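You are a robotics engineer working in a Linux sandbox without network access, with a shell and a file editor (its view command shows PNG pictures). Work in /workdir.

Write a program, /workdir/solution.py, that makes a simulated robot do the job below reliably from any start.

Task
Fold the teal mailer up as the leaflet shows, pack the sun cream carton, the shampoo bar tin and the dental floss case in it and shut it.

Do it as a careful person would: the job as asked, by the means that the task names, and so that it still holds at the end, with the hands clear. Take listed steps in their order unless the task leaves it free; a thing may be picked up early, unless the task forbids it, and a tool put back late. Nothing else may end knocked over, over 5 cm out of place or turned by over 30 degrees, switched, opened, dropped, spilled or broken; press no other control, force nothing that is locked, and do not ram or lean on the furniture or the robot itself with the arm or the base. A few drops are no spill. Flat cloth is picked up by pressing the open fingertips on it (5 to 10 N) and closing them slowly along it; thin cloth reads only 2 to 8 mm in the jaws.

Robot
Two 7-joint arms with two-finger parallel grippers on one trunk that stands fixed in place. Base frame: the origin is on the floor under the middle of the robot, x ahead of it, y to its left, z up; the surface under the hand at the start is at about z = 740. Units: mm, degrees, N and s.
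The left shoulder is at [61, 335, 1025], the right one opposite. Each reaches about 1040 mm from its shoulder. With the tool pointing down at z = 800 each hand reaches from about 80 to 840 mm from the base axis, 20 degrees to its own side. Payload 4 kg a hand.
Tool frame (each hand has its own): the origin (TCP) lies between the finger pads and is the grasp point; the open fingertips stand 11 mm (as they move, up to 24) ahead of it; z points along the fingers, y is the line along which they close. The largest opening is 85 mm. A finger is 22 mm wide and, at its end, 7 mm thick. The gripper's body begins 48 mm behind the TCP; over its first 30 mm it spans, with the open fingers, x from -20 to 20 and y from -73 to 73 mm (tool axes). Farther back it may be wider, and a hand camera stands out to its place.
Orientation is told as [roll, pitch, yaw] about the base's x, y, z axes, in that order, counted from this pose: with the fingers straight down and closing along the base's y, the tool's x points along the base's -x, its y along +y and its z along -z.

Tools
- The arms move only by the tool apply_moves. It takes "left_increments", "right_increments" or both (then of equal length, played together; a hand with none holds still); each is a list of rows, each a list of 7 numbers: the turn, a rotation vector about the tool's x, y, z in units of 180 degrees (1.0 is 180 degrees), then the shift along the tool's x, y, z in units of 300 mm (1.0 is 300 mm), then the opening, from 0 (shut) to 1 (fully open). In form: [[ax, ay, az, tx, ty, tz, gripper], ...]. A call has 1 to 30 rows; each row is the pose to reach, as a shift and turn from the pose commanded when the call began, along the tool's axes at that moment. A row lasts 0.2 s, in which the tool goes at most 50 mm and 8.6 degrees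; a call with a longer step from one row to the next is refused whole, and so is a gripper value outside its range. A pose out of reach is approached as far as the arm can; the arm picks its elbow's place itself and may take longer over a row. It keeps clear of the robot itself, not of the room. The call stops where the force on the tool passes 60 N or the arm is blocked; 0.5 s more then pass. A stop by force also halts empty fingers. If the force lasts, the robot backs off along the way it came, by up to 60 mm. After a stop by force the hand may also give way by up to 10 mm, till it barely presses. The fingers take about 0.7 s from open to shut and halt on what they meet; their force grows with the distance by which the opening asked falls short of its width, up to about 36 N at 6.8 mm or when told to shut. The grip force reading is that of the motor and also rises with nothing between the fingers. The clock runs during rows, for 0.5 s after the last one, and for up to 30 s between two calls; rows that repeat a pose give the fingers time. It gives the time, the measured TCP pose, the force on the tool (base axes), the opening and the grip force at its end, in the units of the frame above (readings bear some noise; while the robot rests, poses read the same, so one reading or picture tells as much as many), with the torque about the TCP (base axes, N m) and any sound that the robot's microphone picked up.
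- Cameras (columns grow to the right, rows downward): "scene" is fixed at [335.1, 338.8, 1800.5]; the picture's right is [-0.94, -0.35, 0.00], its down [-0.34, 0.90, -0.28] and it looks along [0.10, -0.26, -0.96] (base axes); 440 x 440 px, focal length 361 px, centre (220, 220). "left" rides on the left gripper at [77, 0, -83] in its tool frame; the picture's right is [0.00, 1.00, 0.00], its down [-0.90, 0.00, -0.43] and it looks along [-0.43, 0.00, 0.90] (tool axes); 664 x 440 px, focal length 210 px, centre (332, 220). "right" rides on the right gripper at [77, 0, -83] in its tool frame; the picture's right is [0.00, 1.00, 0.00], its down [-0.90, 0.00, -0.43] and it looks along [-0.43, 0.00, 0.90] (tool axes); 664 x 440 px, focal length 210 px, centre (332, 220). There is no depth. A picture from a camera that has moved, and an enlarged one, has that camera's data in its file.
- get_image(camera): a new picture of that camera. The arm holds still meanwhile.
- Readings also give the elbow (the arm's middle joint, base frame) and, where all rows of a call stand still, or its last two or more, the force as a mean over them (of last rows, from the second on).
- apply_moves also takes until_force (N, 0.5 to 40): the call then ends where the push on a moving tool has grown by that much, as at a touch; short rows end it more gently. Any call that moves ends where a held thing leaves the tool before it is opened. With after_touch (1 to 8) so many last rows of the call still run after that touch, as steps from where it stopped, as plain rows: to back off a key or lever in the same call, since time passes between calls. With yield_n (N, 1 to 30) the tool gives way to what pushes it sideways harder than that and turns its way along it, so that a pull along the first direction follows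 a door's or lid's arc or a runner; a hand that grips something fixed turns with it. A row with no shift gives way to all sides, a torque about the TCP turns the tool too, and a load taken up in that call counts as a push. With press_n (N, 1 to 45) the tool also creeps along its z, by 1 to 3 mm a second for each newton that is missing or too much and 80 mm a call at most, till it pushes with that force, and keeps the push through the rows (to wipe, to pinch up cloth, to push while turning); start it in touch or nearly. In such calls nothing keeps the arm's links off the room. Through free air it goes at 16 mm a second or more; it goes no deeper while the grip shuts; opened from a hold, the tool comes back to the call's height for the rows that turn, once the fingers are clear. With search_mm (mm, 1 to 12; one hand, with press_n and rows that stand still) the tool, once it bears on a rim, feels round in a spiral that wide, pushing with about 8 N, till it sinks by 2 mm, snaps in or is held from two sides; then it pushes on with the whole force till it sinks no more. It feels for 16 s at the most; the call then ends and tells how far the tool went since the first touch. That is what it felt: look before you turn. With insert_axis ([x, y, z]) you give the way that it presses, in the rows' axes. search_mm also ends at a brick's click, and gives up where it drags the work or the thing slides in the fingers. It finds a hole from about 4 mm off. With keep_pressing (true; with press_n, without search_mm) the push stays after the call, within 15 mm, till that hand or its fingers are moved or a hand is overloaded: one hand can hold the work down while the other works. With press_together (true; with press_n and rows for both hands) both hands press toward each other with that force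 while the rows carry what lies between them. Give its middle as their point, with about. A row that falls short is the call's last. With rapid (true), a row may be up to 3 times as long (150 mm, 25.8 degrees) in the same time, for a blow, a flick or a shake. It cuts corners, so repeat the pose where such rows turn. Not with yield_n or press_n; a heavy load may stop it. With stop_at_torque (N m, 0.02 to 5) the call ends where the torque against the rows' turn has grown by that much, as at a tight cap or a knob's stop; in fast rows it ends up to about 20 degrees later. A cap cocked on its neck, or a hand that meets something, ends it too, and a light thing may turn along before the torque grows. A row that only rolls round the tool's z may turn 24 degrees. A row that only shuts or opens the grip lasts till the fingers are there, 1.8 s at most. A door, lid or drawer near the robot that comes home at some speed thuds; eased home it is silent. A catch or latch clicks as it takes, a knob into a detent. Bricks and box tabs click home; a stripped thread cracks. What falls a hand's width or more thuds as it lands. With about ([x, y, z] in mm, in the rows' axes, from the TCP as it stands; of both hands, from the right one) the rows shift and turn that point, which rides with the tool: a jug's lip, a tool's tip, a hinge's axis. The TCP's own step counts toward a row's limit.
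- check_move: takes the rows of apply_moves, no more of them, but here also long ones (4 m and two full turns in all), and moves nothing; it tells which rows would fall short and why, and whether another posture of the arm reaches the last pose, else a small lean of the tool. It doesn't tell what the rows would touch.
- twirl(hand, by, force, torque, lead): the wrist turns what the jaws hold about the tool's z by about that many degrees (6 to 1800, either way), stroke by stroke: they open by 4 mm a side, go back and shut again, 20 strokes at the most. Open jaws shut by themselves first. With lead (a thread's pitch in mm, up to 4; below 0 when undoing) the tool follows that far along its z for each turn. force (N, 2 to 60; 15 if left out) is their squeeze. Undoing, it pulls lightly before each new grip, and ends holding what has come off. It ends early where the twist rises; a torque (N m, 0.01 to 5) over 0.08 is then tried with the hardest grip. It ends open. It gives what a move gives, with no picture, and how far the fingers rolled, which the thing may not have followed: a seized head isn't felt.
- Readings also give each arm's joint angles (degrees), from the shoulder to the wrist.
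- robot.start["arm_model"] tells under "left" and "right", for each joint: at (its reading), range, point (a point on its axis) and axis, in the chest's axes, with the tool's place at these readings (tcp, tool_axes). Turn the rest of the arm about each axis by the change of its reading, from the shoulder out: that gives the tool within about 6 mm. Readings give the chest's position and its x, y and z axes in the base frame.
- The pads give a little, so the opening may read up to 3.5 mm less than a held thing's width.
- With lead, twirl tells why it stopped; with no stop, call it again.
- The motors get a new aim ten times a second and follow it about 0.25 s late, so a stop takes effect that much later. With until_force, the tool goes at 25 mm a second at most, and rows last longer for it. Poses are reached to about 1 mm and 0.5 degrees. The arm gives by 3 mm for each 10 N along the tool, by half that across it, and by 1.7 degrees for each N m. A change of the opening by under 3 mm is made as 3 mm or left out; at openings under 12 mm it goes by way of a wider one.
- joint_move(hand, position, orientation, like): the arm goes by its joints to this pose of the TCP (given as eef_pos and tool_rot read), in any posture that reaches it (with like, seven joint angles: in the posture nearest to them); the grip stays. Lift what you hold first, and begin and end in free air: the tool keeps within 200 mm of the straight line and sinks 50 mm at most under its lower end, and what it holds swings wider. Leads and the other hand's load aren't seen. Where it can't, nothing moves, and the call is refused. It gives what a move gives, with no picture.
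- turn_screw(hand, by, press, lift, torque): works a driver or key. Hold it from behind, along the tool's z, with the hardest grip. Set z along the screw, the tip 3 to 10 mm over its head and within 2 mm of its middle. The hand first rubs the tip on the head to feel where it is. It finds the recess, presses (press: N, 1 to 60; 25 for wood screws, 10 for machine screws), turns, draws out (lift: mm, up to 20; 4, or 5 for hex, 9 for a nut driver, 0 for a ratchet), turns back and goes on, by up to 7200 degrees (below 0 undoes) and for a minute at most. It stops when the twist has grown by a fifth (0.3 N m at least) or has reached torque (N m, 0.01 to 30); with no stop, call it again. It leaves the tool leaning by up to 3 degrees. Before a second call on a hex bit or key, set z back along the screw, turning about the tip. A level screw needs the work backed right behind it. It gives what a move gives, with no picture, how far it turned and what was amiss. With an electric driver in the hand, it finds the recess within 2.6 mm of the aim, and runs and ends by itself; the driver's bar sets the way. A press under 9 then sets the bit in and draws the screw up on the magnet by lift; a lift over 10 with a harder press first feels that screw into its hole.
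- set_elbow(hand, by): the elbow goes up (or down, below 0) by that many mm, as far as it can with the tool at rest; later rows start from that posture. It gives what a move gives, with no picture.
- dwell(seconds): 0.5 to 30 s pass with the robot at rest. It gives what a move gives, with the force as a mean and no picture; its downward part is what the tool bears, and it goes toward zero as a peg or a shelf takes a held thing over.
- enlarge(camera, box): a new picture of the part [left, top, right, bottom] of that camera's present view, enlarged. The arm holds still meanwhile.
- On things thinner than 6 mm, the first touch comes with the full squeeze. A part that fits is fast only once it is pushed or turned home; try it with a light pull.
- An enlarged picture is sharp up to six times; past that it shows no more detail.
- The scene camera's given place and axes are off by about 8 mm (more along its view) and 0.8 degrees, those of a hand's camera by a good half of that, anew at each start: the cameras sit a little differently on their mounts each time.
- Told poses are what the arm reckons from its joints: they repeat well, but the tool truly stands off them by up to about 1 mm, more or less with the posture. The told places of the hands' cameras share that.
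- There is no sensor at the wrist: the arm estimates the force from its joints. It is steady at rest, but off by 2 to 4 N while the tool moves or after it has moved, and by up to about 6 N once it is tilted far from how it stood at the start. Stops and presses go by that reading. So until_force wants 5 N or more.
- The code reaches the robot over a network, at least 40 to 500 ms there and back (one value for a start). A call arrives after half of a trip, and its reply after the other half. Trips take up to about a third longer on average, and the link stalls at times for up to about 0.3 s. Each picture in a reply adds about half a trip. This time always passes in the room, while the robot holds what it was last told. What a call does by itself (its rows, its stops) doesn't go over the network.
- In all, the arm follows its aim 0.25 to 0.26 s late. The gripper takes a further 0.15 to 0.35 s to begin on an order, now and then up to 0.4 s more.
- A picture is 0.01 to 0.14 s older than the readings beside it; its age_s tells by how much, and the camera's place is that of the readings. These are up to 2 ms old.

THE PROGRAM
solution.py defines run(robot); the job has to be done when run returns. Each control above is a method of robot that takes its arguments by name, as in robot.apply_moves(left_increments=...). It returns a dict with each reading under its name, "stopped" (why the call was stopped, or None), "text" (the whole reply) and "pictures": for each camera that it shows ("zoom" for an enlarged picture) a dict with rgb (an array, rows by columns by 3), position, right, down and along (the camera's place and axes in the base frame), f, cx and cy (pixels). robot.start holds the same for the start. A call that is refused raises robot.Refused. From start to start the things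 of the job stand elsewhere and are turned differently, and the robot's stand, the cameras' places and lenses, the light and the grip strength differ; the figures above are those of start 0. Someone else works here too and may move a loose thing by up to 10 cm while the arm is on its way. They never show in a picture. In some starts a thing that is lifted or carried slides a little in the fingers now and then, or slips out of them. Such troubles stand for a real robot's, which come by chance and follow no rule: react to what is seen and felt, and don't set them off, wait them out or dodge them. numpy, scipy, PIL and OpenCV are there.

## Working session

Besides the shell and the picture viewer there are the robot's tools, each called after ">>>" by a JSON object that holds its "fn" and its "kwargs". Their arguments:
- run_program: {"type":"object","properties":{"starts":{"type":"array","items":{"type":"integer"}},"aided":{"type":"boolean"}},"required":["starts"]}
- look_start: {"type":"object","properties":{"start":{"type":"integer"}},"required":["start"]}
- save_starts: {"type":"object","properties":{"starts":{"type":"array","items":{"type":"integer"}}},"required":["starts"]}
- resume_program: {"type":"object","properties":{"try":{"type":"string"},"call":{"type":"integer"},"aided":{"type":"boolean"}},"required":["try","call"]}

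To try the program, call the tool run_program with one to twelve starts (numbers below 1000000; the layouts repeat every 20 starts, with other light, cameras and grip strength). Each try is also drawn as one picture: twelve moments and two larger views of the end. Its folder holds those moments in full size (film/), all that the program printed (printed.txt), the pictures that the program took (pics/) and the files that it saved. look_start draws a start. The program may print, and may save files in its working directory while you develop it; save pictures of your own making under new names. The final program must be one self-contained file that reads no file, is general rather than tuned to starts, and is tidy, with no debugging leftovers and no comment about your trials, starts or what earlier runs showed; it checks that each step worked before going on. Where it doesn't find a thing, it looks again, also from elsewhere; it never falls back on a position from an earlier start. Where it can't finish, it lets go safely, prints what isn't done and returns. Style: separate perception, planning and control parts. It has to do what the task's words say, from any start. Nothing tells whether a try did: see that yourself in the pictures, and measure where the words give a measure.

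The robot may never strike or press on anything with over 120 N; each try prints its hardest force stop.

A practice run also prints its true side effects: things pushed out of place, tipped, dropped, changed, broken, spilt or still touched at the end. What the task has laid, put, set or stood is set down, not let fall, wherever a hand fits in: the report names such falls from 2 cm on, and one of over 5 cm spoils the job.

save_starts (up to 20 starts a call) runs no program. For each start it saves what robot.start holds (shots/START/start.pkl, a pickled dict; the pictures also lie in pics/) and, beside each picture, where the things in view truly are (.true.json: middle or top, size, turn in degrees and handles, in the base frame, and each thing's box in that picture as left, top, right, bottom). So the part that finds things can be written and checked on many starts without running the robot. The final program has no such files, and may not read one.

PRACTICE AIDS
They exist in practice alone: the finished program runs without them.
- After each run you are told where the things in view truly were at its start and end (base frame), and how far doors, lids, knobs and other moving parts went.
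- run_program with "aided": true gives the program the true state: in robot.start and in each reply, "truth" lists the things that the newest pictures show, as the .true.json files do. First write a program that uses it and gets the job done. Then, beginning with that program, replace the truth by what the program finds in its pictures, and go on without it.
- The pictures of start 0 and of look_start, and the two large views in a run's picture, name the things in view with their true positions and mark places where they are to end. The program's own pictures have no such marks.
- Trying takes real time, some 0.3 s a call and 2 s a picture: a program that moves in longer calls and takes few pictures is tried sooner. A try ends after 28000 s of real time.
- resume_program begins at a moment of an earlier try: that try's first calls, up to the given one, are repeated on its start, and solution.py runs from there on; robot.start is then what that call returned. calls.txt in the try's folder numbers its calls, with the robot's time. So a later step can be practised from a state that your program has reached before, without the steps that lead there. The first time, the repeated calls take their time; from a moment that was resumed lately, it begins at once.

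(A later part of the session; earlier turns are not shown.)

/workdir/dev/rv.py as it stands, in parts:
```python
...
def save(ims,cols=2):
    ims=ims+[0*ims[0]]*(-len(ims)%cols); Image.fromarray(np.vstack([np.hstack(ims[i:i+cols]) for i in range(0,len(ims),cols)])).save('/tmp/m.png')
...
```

View /tmp/m_pack.png

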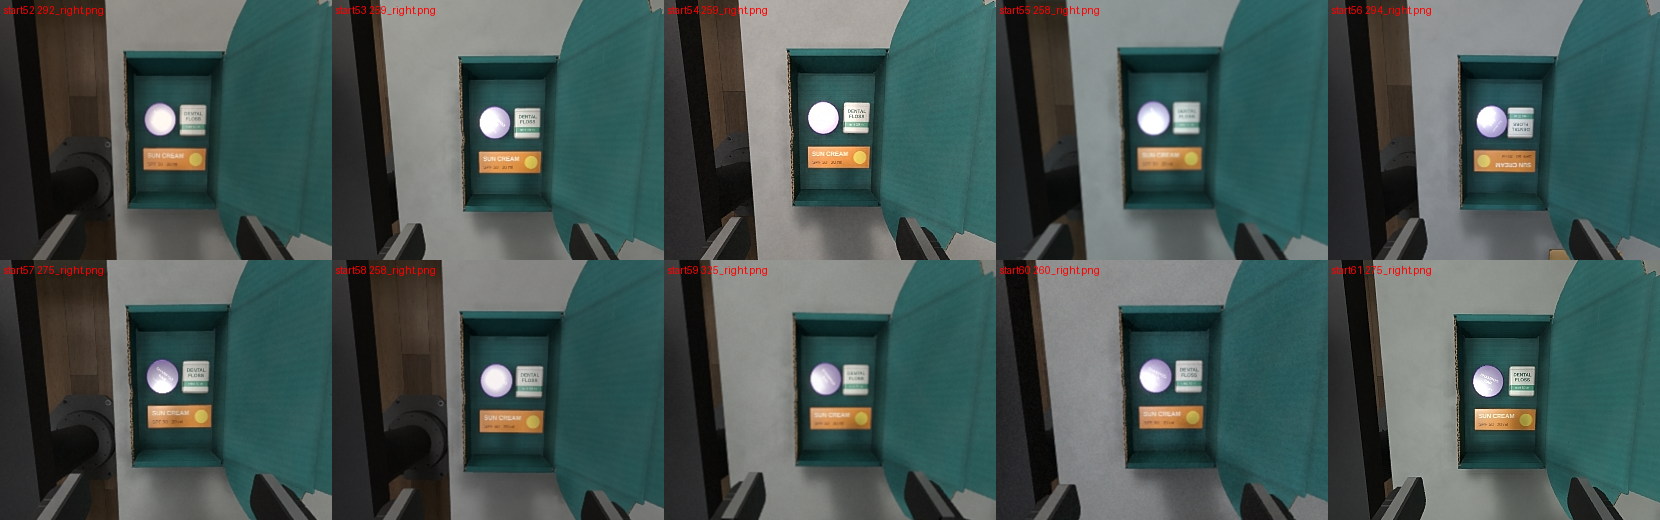

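```bash
cd /workdir/runs/070_start56; python3 - <<'E'
from PIL import Image, ImageDraw
ps=['341_left','342_right','366_left','367_right','393_left','394_right']
im=Image.new('RGB',(500*3,400*2))
for i,p in enumerate(ps):
    f=Image.open(f'pics/{p}.png').convert('RGB').crop((207,50,457,250)).resize((500,400),Image.LANCZOS)
    ImageDraw.Draw(f).text((4,4),p,fill=(255,0,0))
    im.paste(f,((i//2)*500,(i%2)*400))
im.save('/tmp/m56.png')
E
cat /workdir/src/c_plan.py
```

```text
# ======================================================================================
# Planning: the hands' strokes, in the mailer's frame unless told otherwise
# ======================================================================================

Way = namedtuple("Way", "tool gap")   # the TCP's pose and the opening (None keeps it)
# paths: {side: waypoints}; step: mm a row at most; settle: rows to stand still at the end
Stroke = namedtuple("Stroke", "paths step settle")


def stroke(side, path, step=30.0, settle=0):
    return Stroke({side: path}, step, settle)


def together(left, right, step=30.0, settle=0):
    return Stroke({LEFT: left, RIGHT: right}, step, settle)


def difference(start, end):
    """Shift and rotation vector (degrees) from one pose to another, in the first one's axes."""
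    change = inverse(start) @ end
    return change[:3, 3], Rotation.from_matrix(change[:3, :3]).as_rotvec(degrees=True)


def between(start, end, share):
    offset, spin = difference(start.tool, end.tool)
    change = pose(Rotation.from_rotvec(spin * share, degrees=True).as_matrix(), offset * share)
    return Way(start.tool @ change, start.gap + (end.gap - start.gap) * share)


def moved(matrix, way):
    return Way(matrix @ way.tool, way.gap)


def raised(way, height):
    return moved(shift(0, 0, height), way)


def backed(way, distance):
    return Way(way.tool @ shift(0, 0, -distance), way.gap)


def opened(way, gap):
    return Way(way.tool, gap)


def pointing(along, camera):
    """Tool axes with the fingers along one direction and the camera toward another."""
    z = unit(along)
    x = unit(camera - z * (camera @ z))
    return np.column_stack([x, np.cross(z, x), z])


def slanting(toward, degrees):
    """A direction that leans this far from straight down."""
    return unit(toward) * sin(degrees) - W * cos(degrees)


def heading(degrees):
    return np.array([cos(degrees), sin(degrees), 0])


def from_side(side, elevation):
    """The direction of fingers that come in from this side."""
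    return slanting(-side * V, 90 - elevation)


def at(point, axes, gap):
    """The waypoint that has the TCP at a point."""
    return Way(pose(axes, point), gap)


def tips_at(point, axes, gap):
    """The waypoint that has a point midway between the fingertips."""
    return backed(at(point, axes, gap), tip_reach(gap))


def edge_at(point, axes, gap):
    """The waypoint that has the fingertips' corner away from the camera at a point."""
    return tips_at(HALF_FINGER * axes[:, 0] + point, axes, gap)


# ---- Where to look from (base frame) --------------------------------------------------

def lookout(x, y, height, toward, lean):
    """A waypoint above the table, with the fingers leaning toward the camera's heading."""
    axes = pointing(slanting(heading(toward), lean), slanting(heading(toward), lean + 90))
    return at([x, y, TABLE + height], axes, OPEN)


HOME = {LEFT: lookout(450, 480, 260, -90, 45), RIGHT: lookout(450, -130, 260, 90, 45)}
HOME_POSTURE = {LEFT: [-68, 46, -48, 78, -7, 88, 116], RIGHT: [-43, 33, -59, 108, -22, 48, 95]}
SURVEY = {LEFT: [lookout(500, 270, 310, -150, 12), lookout(430, 190, 310, 20, 0)],
          RIGHT: [lookout(450, 70, 300, 150, 12), lookout(420, 60, 300, -20, 0)]}
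ITEM_LOOKOUTS = [lookout(480, -230, 300, 90, 0), lookout(560, -60, 300, 150, 0), lookout(380, -330, 300, 30, 0)]


def beside(side, box):
    """Where an idle hand waits, with the mailer in view."""
    return lookout(np.clip(box["x"], 420, 480), np.clip(box["y"], 100, 310) + side * 250, 240, -side * 90, 50)


# ---- The front wall: its edge is slid out over the table's edge and lifted from below ---

NEAREST_EDGE = 194.0   # a finger that dips below the table any nearer would meet the robot's stand
LIFT_POINT = np.array([-FRONT_EDGE, -40, 0])


def overhanging_edge(table_edge):
    """The x at which the blank's front edge is wanted."""
    return max(NEAREST_EDGE + 2, table_edge - 26)


def dragged(box, table_edge):
    """The blank's state once it overhangs the table squarely."""
    return {**box, "x": overhanging_edge(table_edge) + FRONT_EDGE, "y": box["y"] + 55 * sin(box["yaw"]), "yaw": 0.0}


def plan_drag(box, goal):
    """Push the flat blank along by the edges of its side panels (base frame)."""
    travel = {side: apply(frame_of(box), side * 215 * V)[0] - goal["x"] for side in HAND}

    def finger(side, elevation, share, u, w):
        behind = 1 if 0.87 * travel[side] + 0.13 * travel[-side] > 0 else -1
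        way = edge_at([behind * u, side * 220, w], pointing(from_side(side, elevation), -side * V), 0)
        return moved(frame_between(box, goal, share), way)

    def wrist_room(side, elevation):
        return min(280, np.linalg.norm(apply(finger(side, elevation, 0, 85, 0).tool, -WRIST * W) - SHOULDER[side]))

    elevations = {side: max((76, 38), key=lambda elevation: wrist_room(side, elevation)) for side in HAND}

    def both(keys, step, settle=0):
        return Stroke({side: [finger(side, elevations[side], *key) for key in keys] for side in HAND}, step, settle)

    return [both([(0, 85, 80)], 45), both([(0, 85, 10)], 30), both([(0, 85, 0)], 4),
            both([(share, 68, 0) for share in np.linspace(0, 1, 11)], 12, settle=2),
            both([(1, 80, 4), (1, 80, 120)], 30)]


def pinning(height):
    """The left hand's place for pinning the floor down."""
    return tips_at([45, -30, height], pointing(slanting([-1, -0.8, 0], 45), W), 0)


def plan_front(table_u):
    """Strokes that get ready, fold the front wall over and let it spring back."""
    def finger(u, w, lean=12):
        u = min(u, table_u - 3) if w < 2 else u
        return edge_at([u, LIFT_POINT[1], w], pointing(slanting(U, lean), -U), 0)

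    def on_wall(angle):
        u, _, w = apply(folded({"front": angle})["front"], (-HALF_DEPTH - 52) * U)
        return finger(u, w, 0)

    lift = [(-143, 8), (-138, -20), (-130, -20), (-129, -8), (-128, 0), (-127, 2), (-122, 10), (-115, 20),
            (-105, 28), (-92, 35)]
    ready = [together([pinning(110), pinning(40)], [finger(-148, 130), finger(-148, 60)], 45),
             stroke(LEFT, [pinning(13)])]
    fold = [stroke(RIGHT, [finger(u, w) for u, w in lift], settle=1),
            stroke(RIGHT, [on_wall(angle) for angle in (90, 100, 110, 120, 130, 140, 148)], settle=2)]
    leave = [stroke(RIGHT, [on_wall(angle) for angle in range(148, 79, -10)] + [finger(-100, 55, 0), finger(-100, 150, 0)]),
             stroke(LEFT, [pinning(110)])]
    return ready, fold, leave


# ---- Holding the mailer by its front wall ---------------------------------------------

FRONT_HINGE = np.array([-HALF_DEPTH, 0, CARD / 2])
RIGHT_HAND_REACH = 370.0   # the mailer's largest y at which the right hand gets at its front wall
WORK_PLACE = {RIGHT: {"x": 440.0, "y": 300.0, "yaw": 0.0},   # where the mailer stands for work on each side
              LEFT: {"x": 440.0, "y": 240.0, "yaw": 0.0}}


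def front_grasp(side):
    return at([-HALF_DEPTH, side * 48, 58], pointing(from_side(side, 68), -side * V), 51)


def tipping(side, degrees, pivot):
    """Tips this side of the mailer up, about a line `pivot` mm to the other side."""
    return turn(side * U, degrees, -side * pivot * V)


# ---- The back wall: tipping the blank frees a lid wing, by which the lid is swung over --

def plan_back(grasp, box):
    """Strokes that take the wing, fold the back wall over and let go; the right hand has `grasp`."""
    def holder(tip=0.0, give=0.0):
        return moved(tipping(LEFT, tip, 263) @ turn(V, -give, FRONT_HINGE), grasp)

    def on_wing(back, lid, wing=0.0, tip=0.0, gap=0.0):
        floor = tipping(LEFT, tip, 263) @ turn(V, 0.44 * tip, FRONT_HINGE)
        panel = folded({"back": back, "lid": lid, "left wing": wing})["left wing"]
        return moved(floor @ panel, at([213, 148, CARD / 2], pointing(-V, U), gap))

    def swing(keys, settle):
        return together([on_wing(back, lid, wing, tip) for back, lid, wing, tip, _ in keys],
                        [holder(tip, give) for _, _, _, tip, give in keys], settle=settle)

    # keys: angles of the back wall, lid and wing, the blank's tip and the front wall's give
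    phases = [[(40 * k, 8 * min(1, 3 * k), 10 * k, 18 * (1 - k), 0) for k in np.linspace(0, 1, 7)[1:]],
              [(back, 8 * (90 - back) / 50, 10 * (90 - back) / 50, 0, 0) for back in range(50, 91, 10)],
              [(back, 0.9 * (90 - back), 0, 0, (back - 90) / 4) for back in range(100, 131, 10)],
              [(back, 0.9 * (90 - back), 0, 0, 10) for back in (138, 145)]]
    begun = box.get("back", 0) + box.get("lid", 0) > 15
    tip = 0 if begun else 18
    wing = on_wing(box["back"], box["lid"], gap=60) if begun else on_wing(0, 0, tip=tip, gap=60)
    take = [stroke(LEFT, [raised(backed(wing, 70), 60)], 45), stroke(RIGHT, [holder(tip)], 10, settle=1),
            stroke(LEFT, [backed(wing, 70), wing])]
    fold = [swing(keys, 1) for keys in (phases[1:] if begun else phases)]
    last = on_wing(85, -25, gap=60)
    leave = [swing([(back, -25 - 0.41 * (back - 85), 0, 0, 0) for back in range(145, 84, -10)], 1),
             stroke(LEFT, [last], settle=2), stroke(LEFT, [backed(last, 80)])]
    return take, fold, leave


# ---- Ears and wings: one finger sweeps the flap round, then both crease it --------------

def plan_ear(side, end):
    """Fold in an ear of the back wall (end +1) or of the front wall (end -1)."""
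    def finger(inward, v, gap):
        axes = pointing(from_side(side, np.interp(v, [140, 150, 190], [15, 20, 30])), W)
        return tips_at([end * (HALF_DEPTH - inward + gap / 2), side * v, 40], axes, gap)

    def path(*points):
        return [finger(*point) for point in points]

    return [stroke(side, path((-48, 200, 85), (-48, 148, 85)), 45),
            stroke(side, path((-15, 148, 85), (15, 146, 85), (34, 131, 85), (44, 107, 85), (40, 84, 85), (33, 67, 70)), 15),
            stroke(side, path((24, 60, 36), (18, 60, 19.4)), 5, settle=3),
            stroke(side, path((24, 60, 36)), settle=2),
            stroke(side, path((33, 70, 70), (42, 86, 85), (46, 107, 85), (46, 190, 85)), 15)]


def plan_wing(side):
    lid = folded({"back": 89, "lid": -18})["lid"]
    axes = pointing([-sin(15), -side * cos(15), 0], U)

    def path(*points):
        return [moved(lid, tips_at([LID_CREASE + 62, side * (WING_CREASE + out), CARD / 2 + inward - gap / 2], axes, gap))
                for inward, out, gap in points]

    sweep = [(-10, 52, 85), (22, 48, 85), (42, 32, 85), (50, 4, 85)]
    return [stroke(side, path((-40, 120, 85), (-40, 52, 85)), 45),
            stroke(side, path(*sweep, (44, -21, 85), (35, -38, 70)), 15),
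            stroke(side, path((24, -43, 36), (12.7, -45, 14.2)), 5, settle=3),
            stroke(side, path((48, -43, 55), (48, 7, 57), (48, 85, 85)), 15)]


def plan_tuck(side):
    """Strokes that take the tuck flap by its end, and fold it over and let go."""
    def on_tuck(angle, gap=0.0):
        panel = folded({"back": 89, "lid": -22, "tuck": angle})["tuck"]
        return moved(panel, at([TUCK_CREASE + 45, side * 74, CARD / 2], pointing([-sin(35), -side * cos(35), 0], U), gap))

    take = [stroke(side, [backed(on_tuck(0, 60), 90), on_tuck(0, 60)], 45)]
    fold = [stroke(side, [on_tuck(angle) for angle in range(8, 113, 8)], settle=2),
            stroke(side, [on_tuck(angle) for angle in np.linspace(112, 60, 7)[1:]]),
            stroke(side, [on_tuck(60, 30)], settle=1), stroke(side, [backed(on_tuck(60, 30), 90)])]
    return take, fold


# ---- The side walls -------------------------------------------------------------------

WALL_U = -8.0   # where along a side wall the fingers work


def wall_finger(side, v, w, elevation, gap=0.0):
    """The waypoint that has the finger nearer to the floor's middle at v, w."""
    point = [WALL_U, side * (v + gap / 2 * sin(elevation)), w - gap / 2 * cos(elevation)]
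    return tips_at(point, pointing(from_side(side, elevation), U), gap)


def is_bent(side, box):
    """Whether a side panel has lost its stiffness at the wall's top."""
    return bool(sum(box.get(crease, 0) for crease in wall(side)[1:]) > 22)


def under_wall(side, angle, bent, gap=0.0):
    """The lower finger under a side panel that stands at this angle; a bent one is taken near its foot."""
    reach, elevation = 58 if bent else 123, max(25, angle - 40)
    v = HALF_WIDTH + reach * cos(angle) + 6 * sin(angle) - gap * sin(elevation)
    w = CARD / 2 + reach * sin(angle) - 6 * cos(angle) + gap * cos(elevation)
    return wall_finger(side, v, w, elevation, gap)


def raising(side, bent, gap=0.0):
    return [under_wall(side, angle, bent, gap) for angle in (35, 50, 65, 78, 90)]


def plan_crease_wall(side, grasp, bent):
    """The holding hand tips the mailer so that the fingers get under its side panel, which they raise and lower."""
    tip, height, elevation = (tipping(side, 10, 110), 45, 20) if side == LEFT else (tipping(side, 14, 263), 58, 25)
    under = [(270, height), (215, height)] + [(165, 0.7 * height)] * bent
    return [stroke(side, [wall_finger(side, 280, 130, 25), wall_finger(side, 295, 75, 25)], 45),
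            stroke(-side, [moved(tip, grasp)], 10),
            stroke(side, [wall_finger(side, v, w, elevation) for v, w in under]),
            stroke(-side, [grasp], 10),
            stroke(side, raising(side, bent), 15),
            stroke(side, raising(side, bent)[-2::-1] + [wall_finger(side, 290, 80, 25), wall_finger(side, 290, 170, 30)])]


def plan_steady_ears(side):
    """Strokes that draw the back wall upright by its ear and keep both ears down, and that let go."""
    def on_ear(back, height, v=107):
        u, _, w = apply(folded({"back": back})["back"], [HALF_DEPTH + 67.4, 0, 33.5])
        return tips_at([u - 38, side * v, w + height], pointing(slanting(-U, 0.4), -side * V), 76)

    press = [(66, 0), (72, -1.5), (78, -1.8), (83, -1.8), (87, -1.8)]
    return ([stroke(side, [on_ear(66, 90), on_ear(66, 8)], 45),
             stroke(side, [on_ear(*key) for key in press], 5, settle=2)],
            [stroke(side, [on_ear(87, -1.8, 103)], 2), stroke(side, [on_ear(87, 90, 103)])])


def plan_roll(side, bent):
    """Strokes that raise the creased wall, and that roll it in.

    The outer finger keeps it upright while the other one turns the inner wall over and down.
    """
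    def path(*points):
        return [wall_finger(side, *point) for point in points]

    gap = 60 * bent
    take = [] if bent else path((88, 120, 55, 20), (74, 112, 60, 55))
    erect = [stroke(side, path((290, 170 + gap, 30, gap), (280, 70 + gap, 25, gap)) + [under_wall(side, 30, bent, gap)], 45),
             stroke(side, raising(side, bent, gap), 15),
             stroke(side, take, 10)]
    roll = [stroke(side, path((62, 95, 66, 64), (57, 79, 70, 61), (58, 64, 75, 56), (63, 52, 80, 49)), 6),
            stroke(side, path((74.5, 36, 85, 38), (74.5, 10, 85, 38)), 6),
            stroke(side, path((86, 8.5, 87, 25)), 5, settle=2)]
    return erect, roll


def astride(side, height, gap):
    """The fingers on both sides of a rolled wall, with the palm this far above its top."""
    return at([WALL_U, side * 105, 76 + height - PALM], pointing(-W, U), gap)


def plan_seat_tabs(side):
    """Strokes that bring the tabs over their slots, each with the goal of the palm's push after it.

    The first push has the fingers loosely round the wall, to guide the tabs in; the second one has them open.
    """
    def opening(gap):
        return stroke(side, [astride(side, 3, gap)], settle=2)

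    pinch = stroke(side, [astride(side, 3, 0)], 4, settle=4)
    return [([pinch, opening(16), opening(3 * CARD)], astride(side, -22, 3 * CARD)), ([opening(42)], astride(side, -22, 42))]


# ---- Packing --------------------------------------------------------------------------

PACKING_PLACE = {"x": 420.0, "y": 200.0, "yaw": 0.0}
PLACES = {TIN: (-23, 27), FLOSS: (31, 27), CARTON: (4, -38)}   # u, v on the mailer's floor
PACKING_LEAN = 8.0    # keeps the wrist off the lid
CARRY_HEIGHT = 32.0   # clears the other things
OVER_WALL = 92.0


def item_grasp(centre, floor, camera, width, spare):
    """Fingers `spare` mm wider than a thing, their tips just above what it lies on."""
    axes = pointing(slanting(-heading(camera), PACKING_LEAN), heading(camera))
    return opened(tips_at([*centre, floor + 5], axes, width), width + spare)


def above(seen, camera, box):
    """A waypoint (base frame) that has the camera right over a thing, and clears the mailer's lid."""
    x, y = seen.centre - 77 * heading(camera)[:2]
    near_mailer = np.linalg.norm(seen.centre - [box["x"], box["y"]]) < 280
    return lookout(x, y, 280 if near_mailer else 170, camera, 0)


def over_mailer(box, aside=0.0):
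    """A waypoint (base frame) that shows the inside of the mailer."""
    return lookout(box["x"] - 15, box["y"] - 60 + aside, 280, 90, 15)


def clearance(ways, obstacles):
    """The least room between the hand, at any of these waypoints, and these points."""
    balls = np.vstack([gripper_balls(*way) for way in ways])
    return np.min(KDTree(obstacles).query(balls[:, :3])[0] - balls[:, 3])


def route(start, goal, obstacles):
    """A path (base frame) that clears these points: straight, round them by the right, or over them."""
    def aside(way):
        return moved(shift(0, min(0, obstacles[:, 1].min() - 150 - way.tool[1, 3]), 0), way)

    def aloft(way):
        return raised(way, max(0, obstacles[:, 2].max() + 50 - way.tool[2, 3]))

    def room(path):
        ways = [between(a, b, k / 12) for a, b in zip([start, *path], path) for k in range(1, 13)
                if not np.allclose(a.tool, b.tool)]
        return min(15, clearance([opened(way, OPEN) for way in ways[:-1] or [goal]], obstacles))

    return max([goal], [aside(start), aside(goal), goal], [aloft(start), aloft(goal), goal], key=room)


def choose_grasp(item, seen, obstacles, about):
    """The camera's heading, within 90 degrees of `about`, and the width at which a grasp best clears these points."""
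    length, width, _ = seen.size
    if item.round and length == width:
        options = [(camera, width) for camera in range(0, 171, 15)]
    else:
        options = [(seen.heading, width)] + [(seen.heading + 90, length)] * (length < 60)
    options = [(wrap(camera - about, 180) + about, across) for camera, across in options]

    def merit(option):
        room = clearance([item_grasp(seen.centre, TABLE + seen.floor, *option, 20)], obstacles)
        return min(room, 4) + 0.3 * option[1] - 0.02 * abs(option[0] - max(120, about))

    return max(options, key=merit)


def off_walls(item):
    """The u and v in the mailer at which the open hand fits round a thing, beside those packed before it."""
    u, v = PLACES[item]
    return np.array([0.8 * u, min(0.9 * v, -18)])


def plan_draw_in(item, place):
    """For a thing that lies at this u and v: the shut fingers over it, and their slide that draws it off the walls."""
    u, v = np.clip(place, (-40, -76), (40, 76))
    slide = np.append(off_walls(item) - place, 0)
    return tips_at([u, v, OVER_WALL], pointing([sin(u / 4), sin(v / 3), -1], -U), 0), slide + 5 * unit(slide)


def plan_place(item, width):
    """Waypoints of a held thing: outside the mailer, above its place, and set down there."""
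    u, v = PLACES[item]
    down = opened(item_grasp((u, v), CARD - 0.5, 180, width, 0), 0)
    outside = [moved(shift(0, out - v, height), down) for out, height in ((-260, CARRY_HEIGHT + BOARD), (-190, OVER_WALL))]
    return outside, raised(down, OVER_WALL), down


# ---- Shutting: the left hand closes the lid from behind, the right one guides the tuck in -

def on_lid(angle, slack=0.0, press=0.0, short=0.0):
    """One finger behind the back wall and the other on the lid."""
    upper = apply(folded({"back": 90, "lid": angle})["lid"], [LID_CREASE + 55, 0, press])
    span = upper - [68 + slack, 0, 45]
    gap, dive = min(np.linalg.norm(span), 84), max(10, np.degrees(np.arctan2(-span[0], span[2])))
    across = np.array([-sin(dive), 0, cos(dive)])
    return backed(tips_at(upper - across * gap / 2, pointing(slanting(-U, 90 - dive), -V), gap), short)


def plan_shut():
    """Strokes that shut the lid, and that leave."""
    def guide(u, w):
        return edge_at([u, 0, w], pointing(slanting(U, 75), W), 60)

    def on_tuck(angle):
        u, _, w = apply(folded({"back": 90, "lid": 54, "tuck": angle})["tuck"], (TUCK_CREASE + 50) * U)
        return guide(u, w)

    shut = [together([raised(on_lid(-24, short=90), 80), on_lid(-24, short=90), on_lid(-24, short=15)],
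                     [guide(-150, 130), guide(-130, 50), guide(-80, 40)], 45),
            stroke(RIGHT, [guide(-73.7, 40)], 5)]
    shut += [stroke(LEFT, [on_lid(angle, slack=3)], 8) for angle in (-10, 10, 25, 40, 54)]
    shut += [stroke(LEFT, [on_lid(55)], settle=1), stroke(RIGHT, [guide(-135, 50), guide(-135, 150), on_tuck(45)])]
    shut += [stroke(RIGHT, [on_tuck(angle)], 8) for angle in (70, 90, 110)]
    shut += [together([on_lid(angle)], [guide(u, w)], step) for angle, u, w, step
             in ((58, -55, 85, 5), (63, -56, 84, 3), (69, -62, 83, 3))]
    shut += [stroke(RIGHT, [guide(-110, 90), guide(-130, 130)]),
             stroke(LEFT, [on_lid(80, slack=2), on_lid(90, slack=2)], 5),
             stroke(LEFT, [on_lid(90, slack=2, press=5)], 3, settle=3)]
    return shut, [stroke(LEFT, [on_lid(90, slack=2, short=100)], 20)]
```

View /tmp/m56.png

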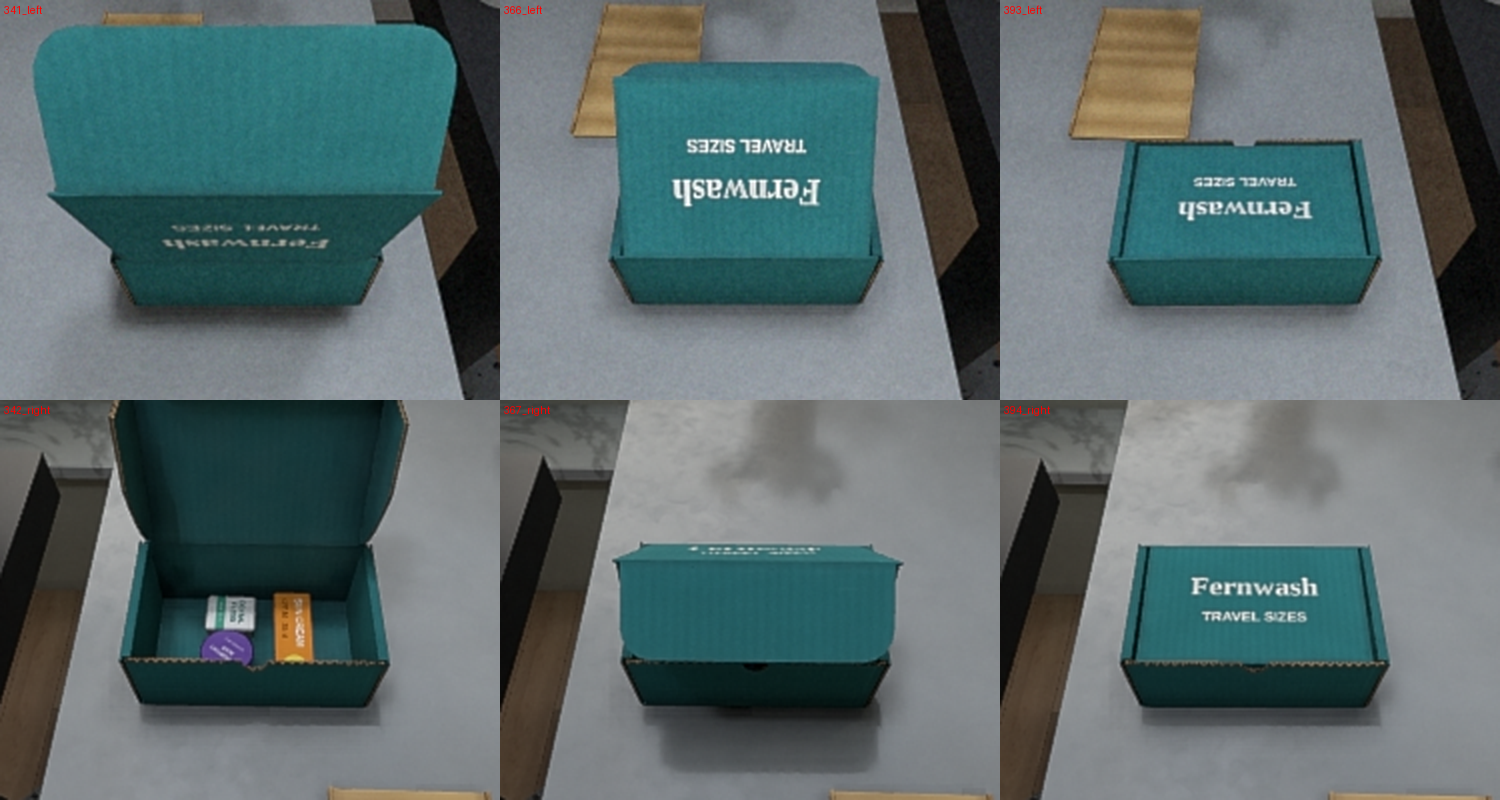

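```bash
cd /workdir; cat src/d_control.py; grep -n "Item(" src/*.py; grep -n "def gripper_balls" -A28 src/a_geometry.py
```

```text
# ======================================================================================
# Control
# ======================================================================================

class Mishap(Exception):
    """A step did not go as planned."""


class Arms:
    """Moves the two hands through waypoints."""

    ROWS_PER_CALL = 30
    TURN_PER_ROW = 8.0

    def __init__(self, robot):
        self.robot = robot
        self.reading = robot.start
        self.clicks = 0
        self.loaded = set()   # the hands that have something between their fingers
        self.aim = {side: Way(self.tool(side), min(OPEN, self.width(side))) for side in HAND}

    def read(self, side, name):
        return np.array(self.reading[f"{HAND[side]}_{name}"], float)

    def tool(self, side):
        rotation = Rotation.from_euler("xyz", self.read(side, "tool_rot"), degrees=True).as_matrix()
        return pose(rotation @ TOOL_AT_REST, self.read(side, "eef_pos"))

    def width(self, side):
        return float(self.read(side, "width"))

    def twisted(self, side):
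        """Whether the arm has got into a posture that leaves its joints little room."""
        joints = self.read(side, "joint angles")
        return joints[5] < -15 or abs(joints[4]) > 100 or abs(joints[2]) > 100

    def picture(self, side):
        return self.robot.get_image(camera=HAND[side])["pictures"][HAND[side]]

    def _note(self, reply):
        self.reading = reply
        self.clicks += str(reply.get("heard", "")).count("click")

    def resync(self, side):
        """Take the measured pose as the commanded one."""
        self.aim[side] = Way(self.tool(side), self.aim[side].gap)

    def wait(self, seconds):
        self._note(self.robot.dwell(seconds=seconds))

    def jump(self, side, way, like):
        """Go by the joints, through free air, into a posture near the given one."""
        rpy = Rotation.from_matrix(way.tool[:3, :3] @ TOOL_AT_REST).as_euler("xyz", degrees=True)
        self._note(self.robot.joint_move(hand=HAND[side], position=way.tool[:3, 3].tolist(),
                                         orientation=rpy.tolist(), like=list(like)))
        self.resync(side)

    def _rows(self, paths, step):
        """Cut paths of equally many waypoints into rows that are short enough to play."""
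        rows, last = [], {side: self.aim[side] for side in paths}
        for ways in zip(*paths.values()):
            goals = {side: opened(way, last[side].gap if way.gap is None else way.gap) for side, way in zip(paths, ways)}
            count = 1
            for side, goal in goals.items():
                offset, spin = difference(last[side].tool, goal.tool)
                count = max(count, np.linalg.norm(offset) / step, np.linalg.norm(spin) / self.TURN_PER_ROW)
            count = int(np.ceil(count))
            rows += [{side: between(last[side], goals[side], (k + 1) / count) for side in paths} for k in range(count)]
            last = goals
        return rows

    def _send(self, rows, **options):
        """One call; tells why it was stopped, if it was."""
        increments = {}
        for side in rows[0]:
            steps = [(*difference(self.aim[side].tool, row[side].tool), row[side].gap) for row in rows]
            increments[f"{HAND[side]}_increments"] = [
                [*(spin / 180).tolist(), *(offset / 300).tolist(), float(np.clip(gap / OPEN, 0, 1))]
                for offset, spin, gap in steps]
        self._note(self.robot.apply_moves(**increments, **options))
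        self.aim.update(rows[-1])
        for side in rows[0]:
            offset, spin = difference(self.aim[side].tool, self.tool(side))
            yielding = 0.7 * np.linalg.norm(self.read(side, "wrist_force"))
            if self.reading["stopped"] or np.linalg.norm(offset) > 4 + yielding or np.linalg.norm(spin) > 4 + yielding:
                self.resync(side)
        return self.reading["stopped"]

    def _follow(self, paths, step, settle, **options):
        rows = self._rows(paths, step)
        rows += rows[-1:] * settle
        while rows:
            batch, rows = rows[:self.ROWS_PER_CALL], rows[self.ROWS_PER_CALL:]
            stopped = self._send(batch, **options)
            if stopped:
                harmless = "left the tool" in stopped and not any(HAND[side] + " hand" in stopped for side in self.loaded)
                if not harmless:
                    raise Mishap(stopped)
                rows = batch[int(re.search(r"row (\d+)", stopped).group(1)):] + rows
            rows = self._rows({side: [row[side] for row in rows] for side in paths}, 49.0)

    def play(self, strokes, frame=np.eye(4), **options):
        """Play strokes that are given in this frame."""
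        for paths, step, settle in strokes:
            self._follow({side: [moved(frame, way) for way in path] for side, path in paths.items()},
                         step, settle, **options)
            for side in set(paths) - self.loaded:
                self._check_empty(side)

    def _check_empty(self, side):
        if self.width(side) > self.aim[side].gap + 18:
            self.wait(0.7)
        if self.width(side) > self.aim[side].gap + 18:
            raise Mishap(f"something is caught in the {HAND[side]} fingers")

    def go(self, side, way):
        self.play([stroke(side, [way], 45)])

    def grip(self, side, width):
        """Shut the fingers on something this wide; tells whether they have it."""
        self.loaded.add(side)
        self.play([stroke(side, [opened(self.aim[side], 0)], settle=2)])
        if not self.has(side, width):
            self.loaded.discard(side)
        return side in self.loaded

    def has(self, side, width):
        return max(1.5, width - 5) < self.width(side) < width + 4

    def let_go(self, side, gap):
        self.loaded.discard(side)
        self.play([stroke(side, [opened(self.aim[side], gap)], settle=2)])

    def push(self, side, way, newtons, step):
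        """Go toward a waypoint until the force has grown by so much; tells whether it did."""
        try:
            self.play([stroke(side, [way], step)], until_force=newtons)
        except Mishap:
            return True
        return False

    def press_down(self, side, newtons, slide=np.zeros(3), **options):
        """Press straight down, and then slide this far."""
        start = self.aim[side]
        rows = self._rows({side: [start] * 5 + [moved(shift(*slide), start)]}, 8)
        self._send(rows, press_n=newtons, insert_axis=(start.tool[:3, :3].T @ -W).tolist(), **options)
        self.resync(side)
src/b_perception.py:336:TIN = Item("shampoo bar tin", (53, 53, 19), True, purple, (0.08, 0.13, 0.18, 0.23), 0.12)
src/b_perception.py:337:FLOSS = Item("dental floss case", (50, 44, 17), False, white, tuple(0.35 * 1.13 ** np.arange(14)), 0.14)
src/b_perception.py:338:CARTON = Item("sun cream carton", (105, 36, 21), False, orange, (0.09, 0.12, 0.145, 0.17, 0.195, 0.22), 0.05)
178:def gripper_balls(tool, gap):
179-    """Balls (x, y, z, radius) that cover a hand."""
180-    half, tip = gap / 2, tip_reach(gap)
181-    balls = [chain([(0, 0, -80, 36), (0, 0, -160, 47), (0, 0, -WRIST, 47)], 5),
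182-             chain([(50, 0, -100, 18), (82, 0, -100, 18)], 2), chain([(58, -28, -155, 24), (58, 28, -155, 24)], 3)]
183-    for s in (1, -1):
184-        balls.append(chain([(0, s * (half + 3.5), tip - 8, 11), (0, s * (half + 6), tip - 35, 12),
185-                            (0, s * (half + 22), tip - 50, 17), (0, s * (56 + gap / 7), -65 - gap / 3.2, 17)]))
186-        balls.append(chain([(0, s * (half + 6), tip - 40, 17), (0, s * 13, -62, 18)]))
187-    balls = np.vstack(balls)
188-    balls[:, :3] = apply(tool, balls[:, :3])
189-    return balls
```

```bash
cd /workdir/dev; ls; cat mk.py; cat lg; cat sm; cat rs2.py
```

```text
c1.py
dr.py
e1.py
e10.py
e11.py
e12.py
e13.py
e14.py
e15.py
e16.py
e17.py
e18.py
e2.py
e3.py
e4.py
e5.py
e6.py
e7.py
e8.py
e9.py
ear1.py
ed.py
edge.py
ev.py
ev2.py
ev3.py
gortho.py
inj1.py
inj2.py
inj3.py
inj4.py
inj5.py
kin.py
kin2.py
lay.py
lg
lg.sh
lib.py
lv.py
mk.py
mk.sh
mock.py
mock2.py
model.py
mont.py
ortho.py
p1.py
p2.py
p3.py
pk1.py
q.txt
rs.py
rs2.py
rv.py
sm
st.py
st2.py
t1.py
t2.py
t3.py
tail.py
x1.py
xlib.py
z1.py
import sys,glob,pickle,ast,time
# mk.py [final] [stop=NAME] [from=RUN:NAME] [norec] [extra.py]
src=''.join(open(f).read() for f in sorted(glob.glob('/workdir/src/[a-e]_*.py')))
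if 'final' not in sys.argv:
    src+=open('/workdir/dev/tail.py').read()
    for a in sys.argv[1:]:
        if a.startswith('stop='): src+='STOP=%r\n'%a[5:]
        if a=='norec': src+='REC=False\n'
        if a.endswith('.py'): src+=open('/workdir/dev/'+a).read()
        if a.startswith('from='):
            r,n=a[5:].split(':'); d=glob.glob('/workdir/runs/%s*'%r)[0]; S=pickle.load(open(d+'/states.pkl','rb')); k=[k for k in S if n in k][0]
            src+='RESUME=%r\n'%((k,)+S[k],); print('resume',d.split('/')[-1],S[k][0])
ast.parse(src); open('/workdir/solution.py','w').write(src); print(time.strftime('%T'),src.count('\n'),'lines')
#!/bin/bash
# lg RUN [regex]
for d in /workdir/runs/$1*; do echo "## $(basename $d)"; grep -E "${2:-LOOK|SEE|== end|!!|stopped}" $d/log.txt | cut -c1-${W:-160}; done
#!/bin/bash
# short summary of a run
for d in /workdir/runs/$1*; do echo "$(basename $d): $(grep -h '^== end' $d/log.txt | cut -c8-220)"; grep -h '^!!\|thud\|passed its limit\|blocked' $d/log.txt | cut -c1-170; done
import sys,glob,re
for pat in sys.argv[1:]:
  for d in sorted(glob.glob('/workdir/runs/%s*'%pat)):
    L=open(d+'/log.txt').read().split('\n'); cur=False; out=[]; pin=None; box='0 0 0 0'; ang={}
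    for l in L:
        if l.startswith('== lock the right'): cur=True; continue
        if l.startswith('==') or l.startswith('!!'): cur=False
        if 'LOOK' in l: continue
        m=re.search(r' \[(-?\d+ -?\d+ -?\d+ \d+)\]',l)
        if m: box=m.group(1)
        for k,v in re.findall(r'\b([BF]|r[OWI])=(-?\d+)',l): ang[k]=v
        if not cur: continue
        m=re.match(r'\d+ (lock_wall|roll_wall) L\[(.*?)\] F\[(.*?)\]',l)
        if m and not any(o.startswith('R') for o in out): out.append('L[%s]F[%s]'%(m.group(2),m.group(3)))
        if re.match(r'\d+ roll_wall R',l) and sum(o.startswith('R') for o in out)<5: out.append('R(%s)%s/%s'%(box,ang.get('B'),ang.get('F')))
    print(d.split('/')[-1][:3]+d.split('start')[1].rjust(3),*out[:2],*out[3:])
```

```bash
cd /workdir/runs/070_start52; head -c 600 calls.txt; echo; sed -n 136,175p calls.txt | cut -c1-200; cat /workdir/dev/tail.py
```

```text
1 3.0 s joint_move
2 6.3 s joint_move
3 8.7 s apply_moves
4 8.8 s get_image
5 13.9 s apply_moves
6 13.9 s get_image
7 17.9 s apply_moves
8 18.0 s get_image
9 20.5 s apply_moves
10 20.6 s get_image
11 25.6 s apply_moves
12 25.7 s get_image
13 29.5 s apply_moves
14 29.6 s get_image
15 31.2 s apply_moves
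16 32.2 s apply_moves
17 32.3 s get_image
18 32.4 s get_image
19 35.1 s apply_moves
20 37.0 s apply_moves
21 38.2 s apply_moves
22 41.6 s apply_moves
23 43.4 s apply_moves
24 44.6 s apply_moves
25 46.2 s apply_moves
26 46.2 s get_image
27 46.4 s get_image
28 50.5 s apply_moves
29 51.2 s apply_mov
136 270.2 s apply_moves
137 272.6 s apply_moves
138 275.1 s apply_moves
139 277.3 s apply_moves
140 278.5 s apply_moves
141 280.3 s apply_moves
142 281.7 s apply_moves
143 283.2 s apply_moves
144 287.2 s apply_moves
145 288.4 s apply_moves
146 292.0 s apply_moves
147 293.4 s apply_moves
148 294.4 s apply_moves
149 296.0 s apply_moves
150 298.5 s apply_moves
151 302.3 s apply_moves
152 308.0 s joint_move
153 308.1 s get_image
154 308.2 s get_image
155 310.8 s apply_moves
156 312.8 s apply_moves
157 313.8 s apply_moves
158 315.2 s apply_moves
159 315.3 s get_image
160 317.6 s apply_moves
161 321.3 s apply_moves
162 323.1 s apply_moves
163 325.0 s apply_moves
164 327.6 s apply_moves
165 329.3 s apply_moves
166 329.4 s get_image
167 333.0 s apply_moves
168 334.0 s apply_moves
169 335.4 s apply_moves
170 336.3 s apply_moves
171 339.5 s apply_moves
172 343.1 s apply_moves
173 346.1 s apply_moves
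174 346.2 s get_image
175 350.4 s apply_moves


# ---------------- dev tail
import pickle, sys, time
SH={'teal mailer back wall':'back','teal mailer front wall':'front','teal mailer lid':'lid','teal mailer tuck flap':'tuck'}
for _s in ('left','right'):
    for _n in ('back ear','front ear','outer wall','wall top','inner wall'): SH['teal mailer %s %s'%(_s,_n)]=_s+' '+_n
    SH['teal mailer %s lid wing'%_s]=_s+' wing'
def short(n): return n[0].upper() if ' ' not in n else n[0]+{'back ear':'BE','front ear':'FE','outer wall':'O','wall top':'W','inner wall':'I','wing':'G'}[n.split(' ',1)[1]]
def P(*a):
    with open('log.txt','a') as f: print(*a,file=f)
def I(v): return '['+' '.join('%d'%round(x) for x in v)+']'
class Spy:
    def __init__(s,r): s.r=r; s.start=r.start; s.Refused=r.Refused; s.T={}; s.n=0; s.note(r.start)
    def note(s,r):
        for t in r.get('truth') or []: s.T[t['name']]=t
    def __getattr__(s,n):
        def f(**k):
            r=getattr(s.r,n)(**k); s.n+=1; s.note(r); return r
        return f
    def state(s):
        m=s.T.get('teal mailer')
        if not m: return None
        return dict(x=m['centre'][0],y=m['centre'][1],yaw=wrap(m['yaw']+90),tilt=m['tilt'],**{SH[n]:t['now'] for n,t in s.T.items() if n in SH})
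RESUME=None
def run(robot):
    spy=Spy(robot); job=Job(spy); arms=job.arms; last={}; rec=[]; cur=[]; states={}
    def caller():
        f=sys._getframe(2); names=[]
        while f:
            n=f.f_code.co_name
            if isinstance(f.f_locals.get('self'),Job) and n not in('play','run','attempt','<lambda>'): names.append(n)
            f=f.f_back
        return names[0] if names else ''
    send=arms._send
    def _send(rows,**o):
        st=send(rows,**o); F=inverse(frame_of(job.box)) if job.box else np.eye(4); out=[]
        for s in rows[0]:
            e=np.linalg.norm(difference(rows[-1][s].tool,arms.tool(s))[0]); q=arms.read(s,'joint angles')
            out.append('%s%s F%s w%.0f%s%s'%(HAND[s][0].upper(),I(apply(F@arms.tool(s),tip_reach(min(85,arms.width(s)))*W)),I(F[:3,:3]@arms.read(s,'wrist_force')),arms.width(s),' e%.0f'%e if e>4 else '',' q'+I(q) if (np.array([175,126,175,145,175,117,175])-np.abs(q)).min()<3 or arms.twisted(s) else ''))
        t=spy.state()
        if t and job.box:
            t['pos']=I([*apply(F,[t['x'],t['y'],TABLE])[:2],wrap(t['yaw']-job.box['yaw']),t['tilt']])
            for k,v in t.items():
                if k in PANELS and abs(v-last.get(k,0))>=2: out.append('%s=%.0f'%(short(k),v)); last[k]=v
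            if caller() in('roll_wall','lock_wall'): out.append('bf'+'/'.join('%.1f'%t.get(k,0) if any(SH.get(x['name'])==k for x in arms.reading.get('truth') or []) else '?' for k in('back','front')))
            if caller() in('roll_wall','lock_wall'): out+=['z%.1f w%.1f'%(arms.tool(s)[2,3]-740,arms.width(s)) for s in rows[0] if arms.tool(s)[2,3]<835]
            if t['pos']!=last.get('pos'): out.append(t['pos']); last['pos']=t['pos']
        if RIGHT in arms.loaded and arms.width(RIGHT)>10:
            for n,t in spy.T.items():
                if any(k in n for k in('tin','floss','carton')):
                    o=apply(inverse(arms.tool(RIGHT)),t['centre'])
                    if np.linalg.norm(o)<60: out.append('inhand%s t%s'%(I(o),t.get('tilt')))
        P('%d %s'%(spy.n,caller()),*out,arms.reading.get('heard') or '',(st or '')[:75]); return st
    arms._send=_send
    view=job.eyes.view
    def _view(s):
        pic=arms.picture; got=[]
        arms.picture=lambda s:(got.append(pic(s)),got[0])[1]
        v=view(s); arms.picture=pic
        cur.append(dict(side=s,pic=dict(got[0]),free=np.packbits(v.free),mount=job.eyes.mounts[s],truth=dict(spy.T),n=spy.n)); return v
    job.eyes.view=_view
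    def spied(fn):
        def f(state,views,doubtful=(),*a,**k):
            t0=time.process_time(); b,sh=fn(state,views,doubtful,*a,**k); t=spy.state()
            if sys._getframe(1).f_code.co_name=='find_mailer': return b,sh
            rec.append(dict(tag=caller(),guess=dict(state),doubtful=list(doubtful),views=cur[-len(views):],truth=t,holder=job.holder,fit=dict(b),aim=[arms.aim[s].tool for s in HAND]))
            if t and 'x' in b:
                F=inverse(frame_of(t)); e=apply(F,[b['x'],b['y'],TABLE])
                P('%d LOOK %s %d: s%.2f err[%.1f %.1f %.1f]'%(spy.n,fn.__name__[:4],len(views),sh,e[0],e[1],wrap(b['yaw']-t['yaw'])),*['%s=%.0f/%.0f'%(short(k),b.get(k,0),t[k]) for k in PANELS if k in t and (k in doubtful or abs(b.get(k,0)-t[k])>5)],'%.1fs'%(time.process_time()-t0))
            else: P('%d LOOK %s %d: s%.2f'%(spy.n,fn.__name__[:4],len(views),sh),I([b.get(k,0) for k in('x','y','yaw')]),*['%s=%.0f'%(short(k),b.get(k,0)) for k in doubtful])
            return b,sh
        return f
    g=globals(); keep={k:g[k] for k in('fit_mailer','find_mailer')}
    for k in keep: g[k]=spied(keep[k])
    keep['ear_angles']=ea=g['ear_angles']
    def _ea(b,v):
        r=ea(b,v); t=spy.state() or {}
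        if r: P('   EARS',*['%s=%.0f/%.0f'%(short(k),a,t.get(k,0)) for k,a in r.items()])
        return r
    g['ear_angles']=_ea
    sight=job.sight_items
    def _sight(*a,**k):
        r=sight(*a,**k); rec.append(dict(tag='items',views=cur[-1:]))
        P('%d SEE'%spy.n,*['%s m%.2f %s h%.0f f%d'%(i.name[:5],job.items[i].misfit,I(job.items[i].centre-(spy.T[i.name]['centre'][:2] if i.name in spy.T else 0)),job.items[i].heading,job.items[i].floor) for i in r]); return r
    job.sight_items=_sight
    att=job.attempt
    def _att(name,*a):
        if STOP and name.startswith(STOP): raise SystemExit
        states[name]=(spy.n,pickle.dumps(dict(job={k:v for k,v in vars(job).items() if k in('box','holder','table_edge')},mounts=job.eyes.mounts,aim={s:tuple(w) for s,w in arms.aim.items()},loaded=arms.loaded),0))
        pickle.dump(states,open('states.pkl','wb'))
        P('==',name,'call',spy.n,'t=%.0f'%arms.reading['t'],'edge',job.table_edge and round(job.table_edge)); return att(name,*a)
    job.attempt=_att
    if RESUME:
        name,spy.n,d=RESUME; d=pickle.loads(d); vars(job).update(d['job']); job.eyes.mounts=d['mounts']; arms.aim={s:Way(*w) for s,w in d['aim'].items()}; arms.loaded=d['loaded']
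        all_=job.steps(); job.steps=lambda:all_[[n[0] for n in all_].index(name):]
    pr=print
    g['print']=lambda *a,**k:(pr(*a,**k) if k else (pr(*a),P('!!',*a)))
    try: job.run()
    except SystemExit: pass
    finally:
        g.update(keep); del g['print']
        P('== end t=%.0f'%arms.reading['t'],spy.state() and ' '.join('%s=%.0f'%(short(k),v) for k,v in spy.state().items() if k in PANELS),*[n[:5]+I(apply(inverse(frame_of(spy.state())),t['centre'])) for n,t in spy.T.items() if spy.state() and any(k in n for k in('tin','floss','carton'))])
        if REC: pickle.dump(rec,open('rec.pkl','wb'))
STOP=None; REC=True
```

```bash
cd /workdir/runs; for d in 064_start4[2-9] 064_start5[01]; do echo "## $d"; awk '/^== lock the/{c=1} /^== crease|^== slide/{c=0} c' $d/log.txt | grep -E "roll_wall|!!|^== " | cut -c1-170 | head -${N:-0}; done; awk '/^== lock the right/{c=1} /^== crease the left|^== slide/{c=0} c' 064_start48/log.txt | cut -c1-230 | head -60
```

```text
## 064_start42
## 064_start43
## 064_start44
## 064_start45
## 064_start46
## 064_start47
## 064_start48
## 064_start49
## 064_start50
## 064_start51
== lock the right wall call 99 t=195 edge 262
100 release L[-67 40 38] F[0 0 0] w42 F=82  
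101 release L[-68 73 121] F[-1 1 0] w42  
102 park L[1 242 234] F[-1 0 2] w85  
104 LOOK fit_ 2: s0.94 err[0.2 -0.6 0.3] 0.1s
   EARS lBE=82/82 lFE=88/86 rBE=84/84 rFE=86/86
105 hold R[-66 -40 39] F[1 1 0] w51 [0 1 0 0]  
106 hold R[-66 -38 36] F[2 2 0] w3 F=90 [0 0 0 0]  
107 lock_wall L[27 107 84] F[0 -1 1] w76 bf65.2/90.1  
108 lock_wall L[2 107 71] F[1 0 5] w78 B=88 bf87.6/90.2 z84.4 w77.7  
109 release R[-66 -39 37] F[1 1 0] w42  
110 release R[-67 -73 121] F[1 0 0] w42  
111 roll_wall R[-8 -218 58] F[1 3 -1] w0 bf87.6/89.5 z67.6 w0.0  
112 roll_wall R[-9 -114 124] F[1 0 1] w0 rI=4 rW=4 rO=87 rBE=89 rFE=89 bf?/?  
113 roll_wall R[-9 -99 98] F[0 -2 2] w56 rI=13 lBE=86 lFE=90 rW=34 rO=90 bf?/? [0 1 0 1]  
114 roll_wall R[-9 -86 49] F[2 0 5] w50 rI=19 rW=99 bf?/89.4 z69.8 w49.6 [0 1 0 0]  
115 roll_wall R[-9 -93 7] F[0 0 4] w38 rI=59 bf?/89.4 z29.8 w38.3  
116 roll_wall R[-10 -96 8] F[0 3 2] w30 rI=66 lBE=82 lFE=86 rW=96 bf?/89.4 z31.6 w29.6 [0 -1 0 0]  
117 roll_wall R[-8 -107 10] F[0 -4 6] w9 rI=110 lBE=80 lFE=83 rW=70 bf?/89.4 z33.9 w9.3 [1 -1 0 0]  
118 roll_wall R[-7 -107 10] F[1 -1 0] w16 rI=100 rW=79 bf?/89.4 z33.8 w16.5  
119 roll_wall R[-7 -107 10] F[0 -1 0] w10 e4 bf?/89.4 z34.7 w9.6 click, click 
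120 roll_wall R[-8 -106 4] F[0 -3 1] w10 e23 rI=91 rW=89 bf?/89.4 z28.5 w9.9  stopped in row 15 (right hand): the force on the tool changed by as much as
121 roll_wall R[-9 -104 8] F[0 -1 0] w42 bf?/89.4 z29.8 w42.0 [1 0 0 0]  
122 roll_wall R[-9 -102 6] F[0 -2 3] w42 e22 rI=88 rW=92 bf?/89.4 z28.1 w42.0  stopped in row 15 (right hand): the force on the tool changed by as much as
123 roll_wall R[-8 -106 101] F[1 0 -1] w42 bf?/?  
124 lock_wall L[1 104 72] F[0 1 3] w76 lBE=86 bf?/? z85.7 w76.3  
125 lock_wall L[1 103 164] F[1 -1 -1] w76 lBE=83 bf?/89.4  
126 park L[1 242 236] F[0 0 0] w84  
127 park R[-1 -241 235] F[2 2 0] w85  
129 LOOK fit_ 2: s0.93 err[-0.2 -0.3 -0.1] B=88/88 rBE=84/90 rO=90/90 rW=90/92 rI=90/88 0.2s
   EARS lBE=84/83 lFE=84/83
```

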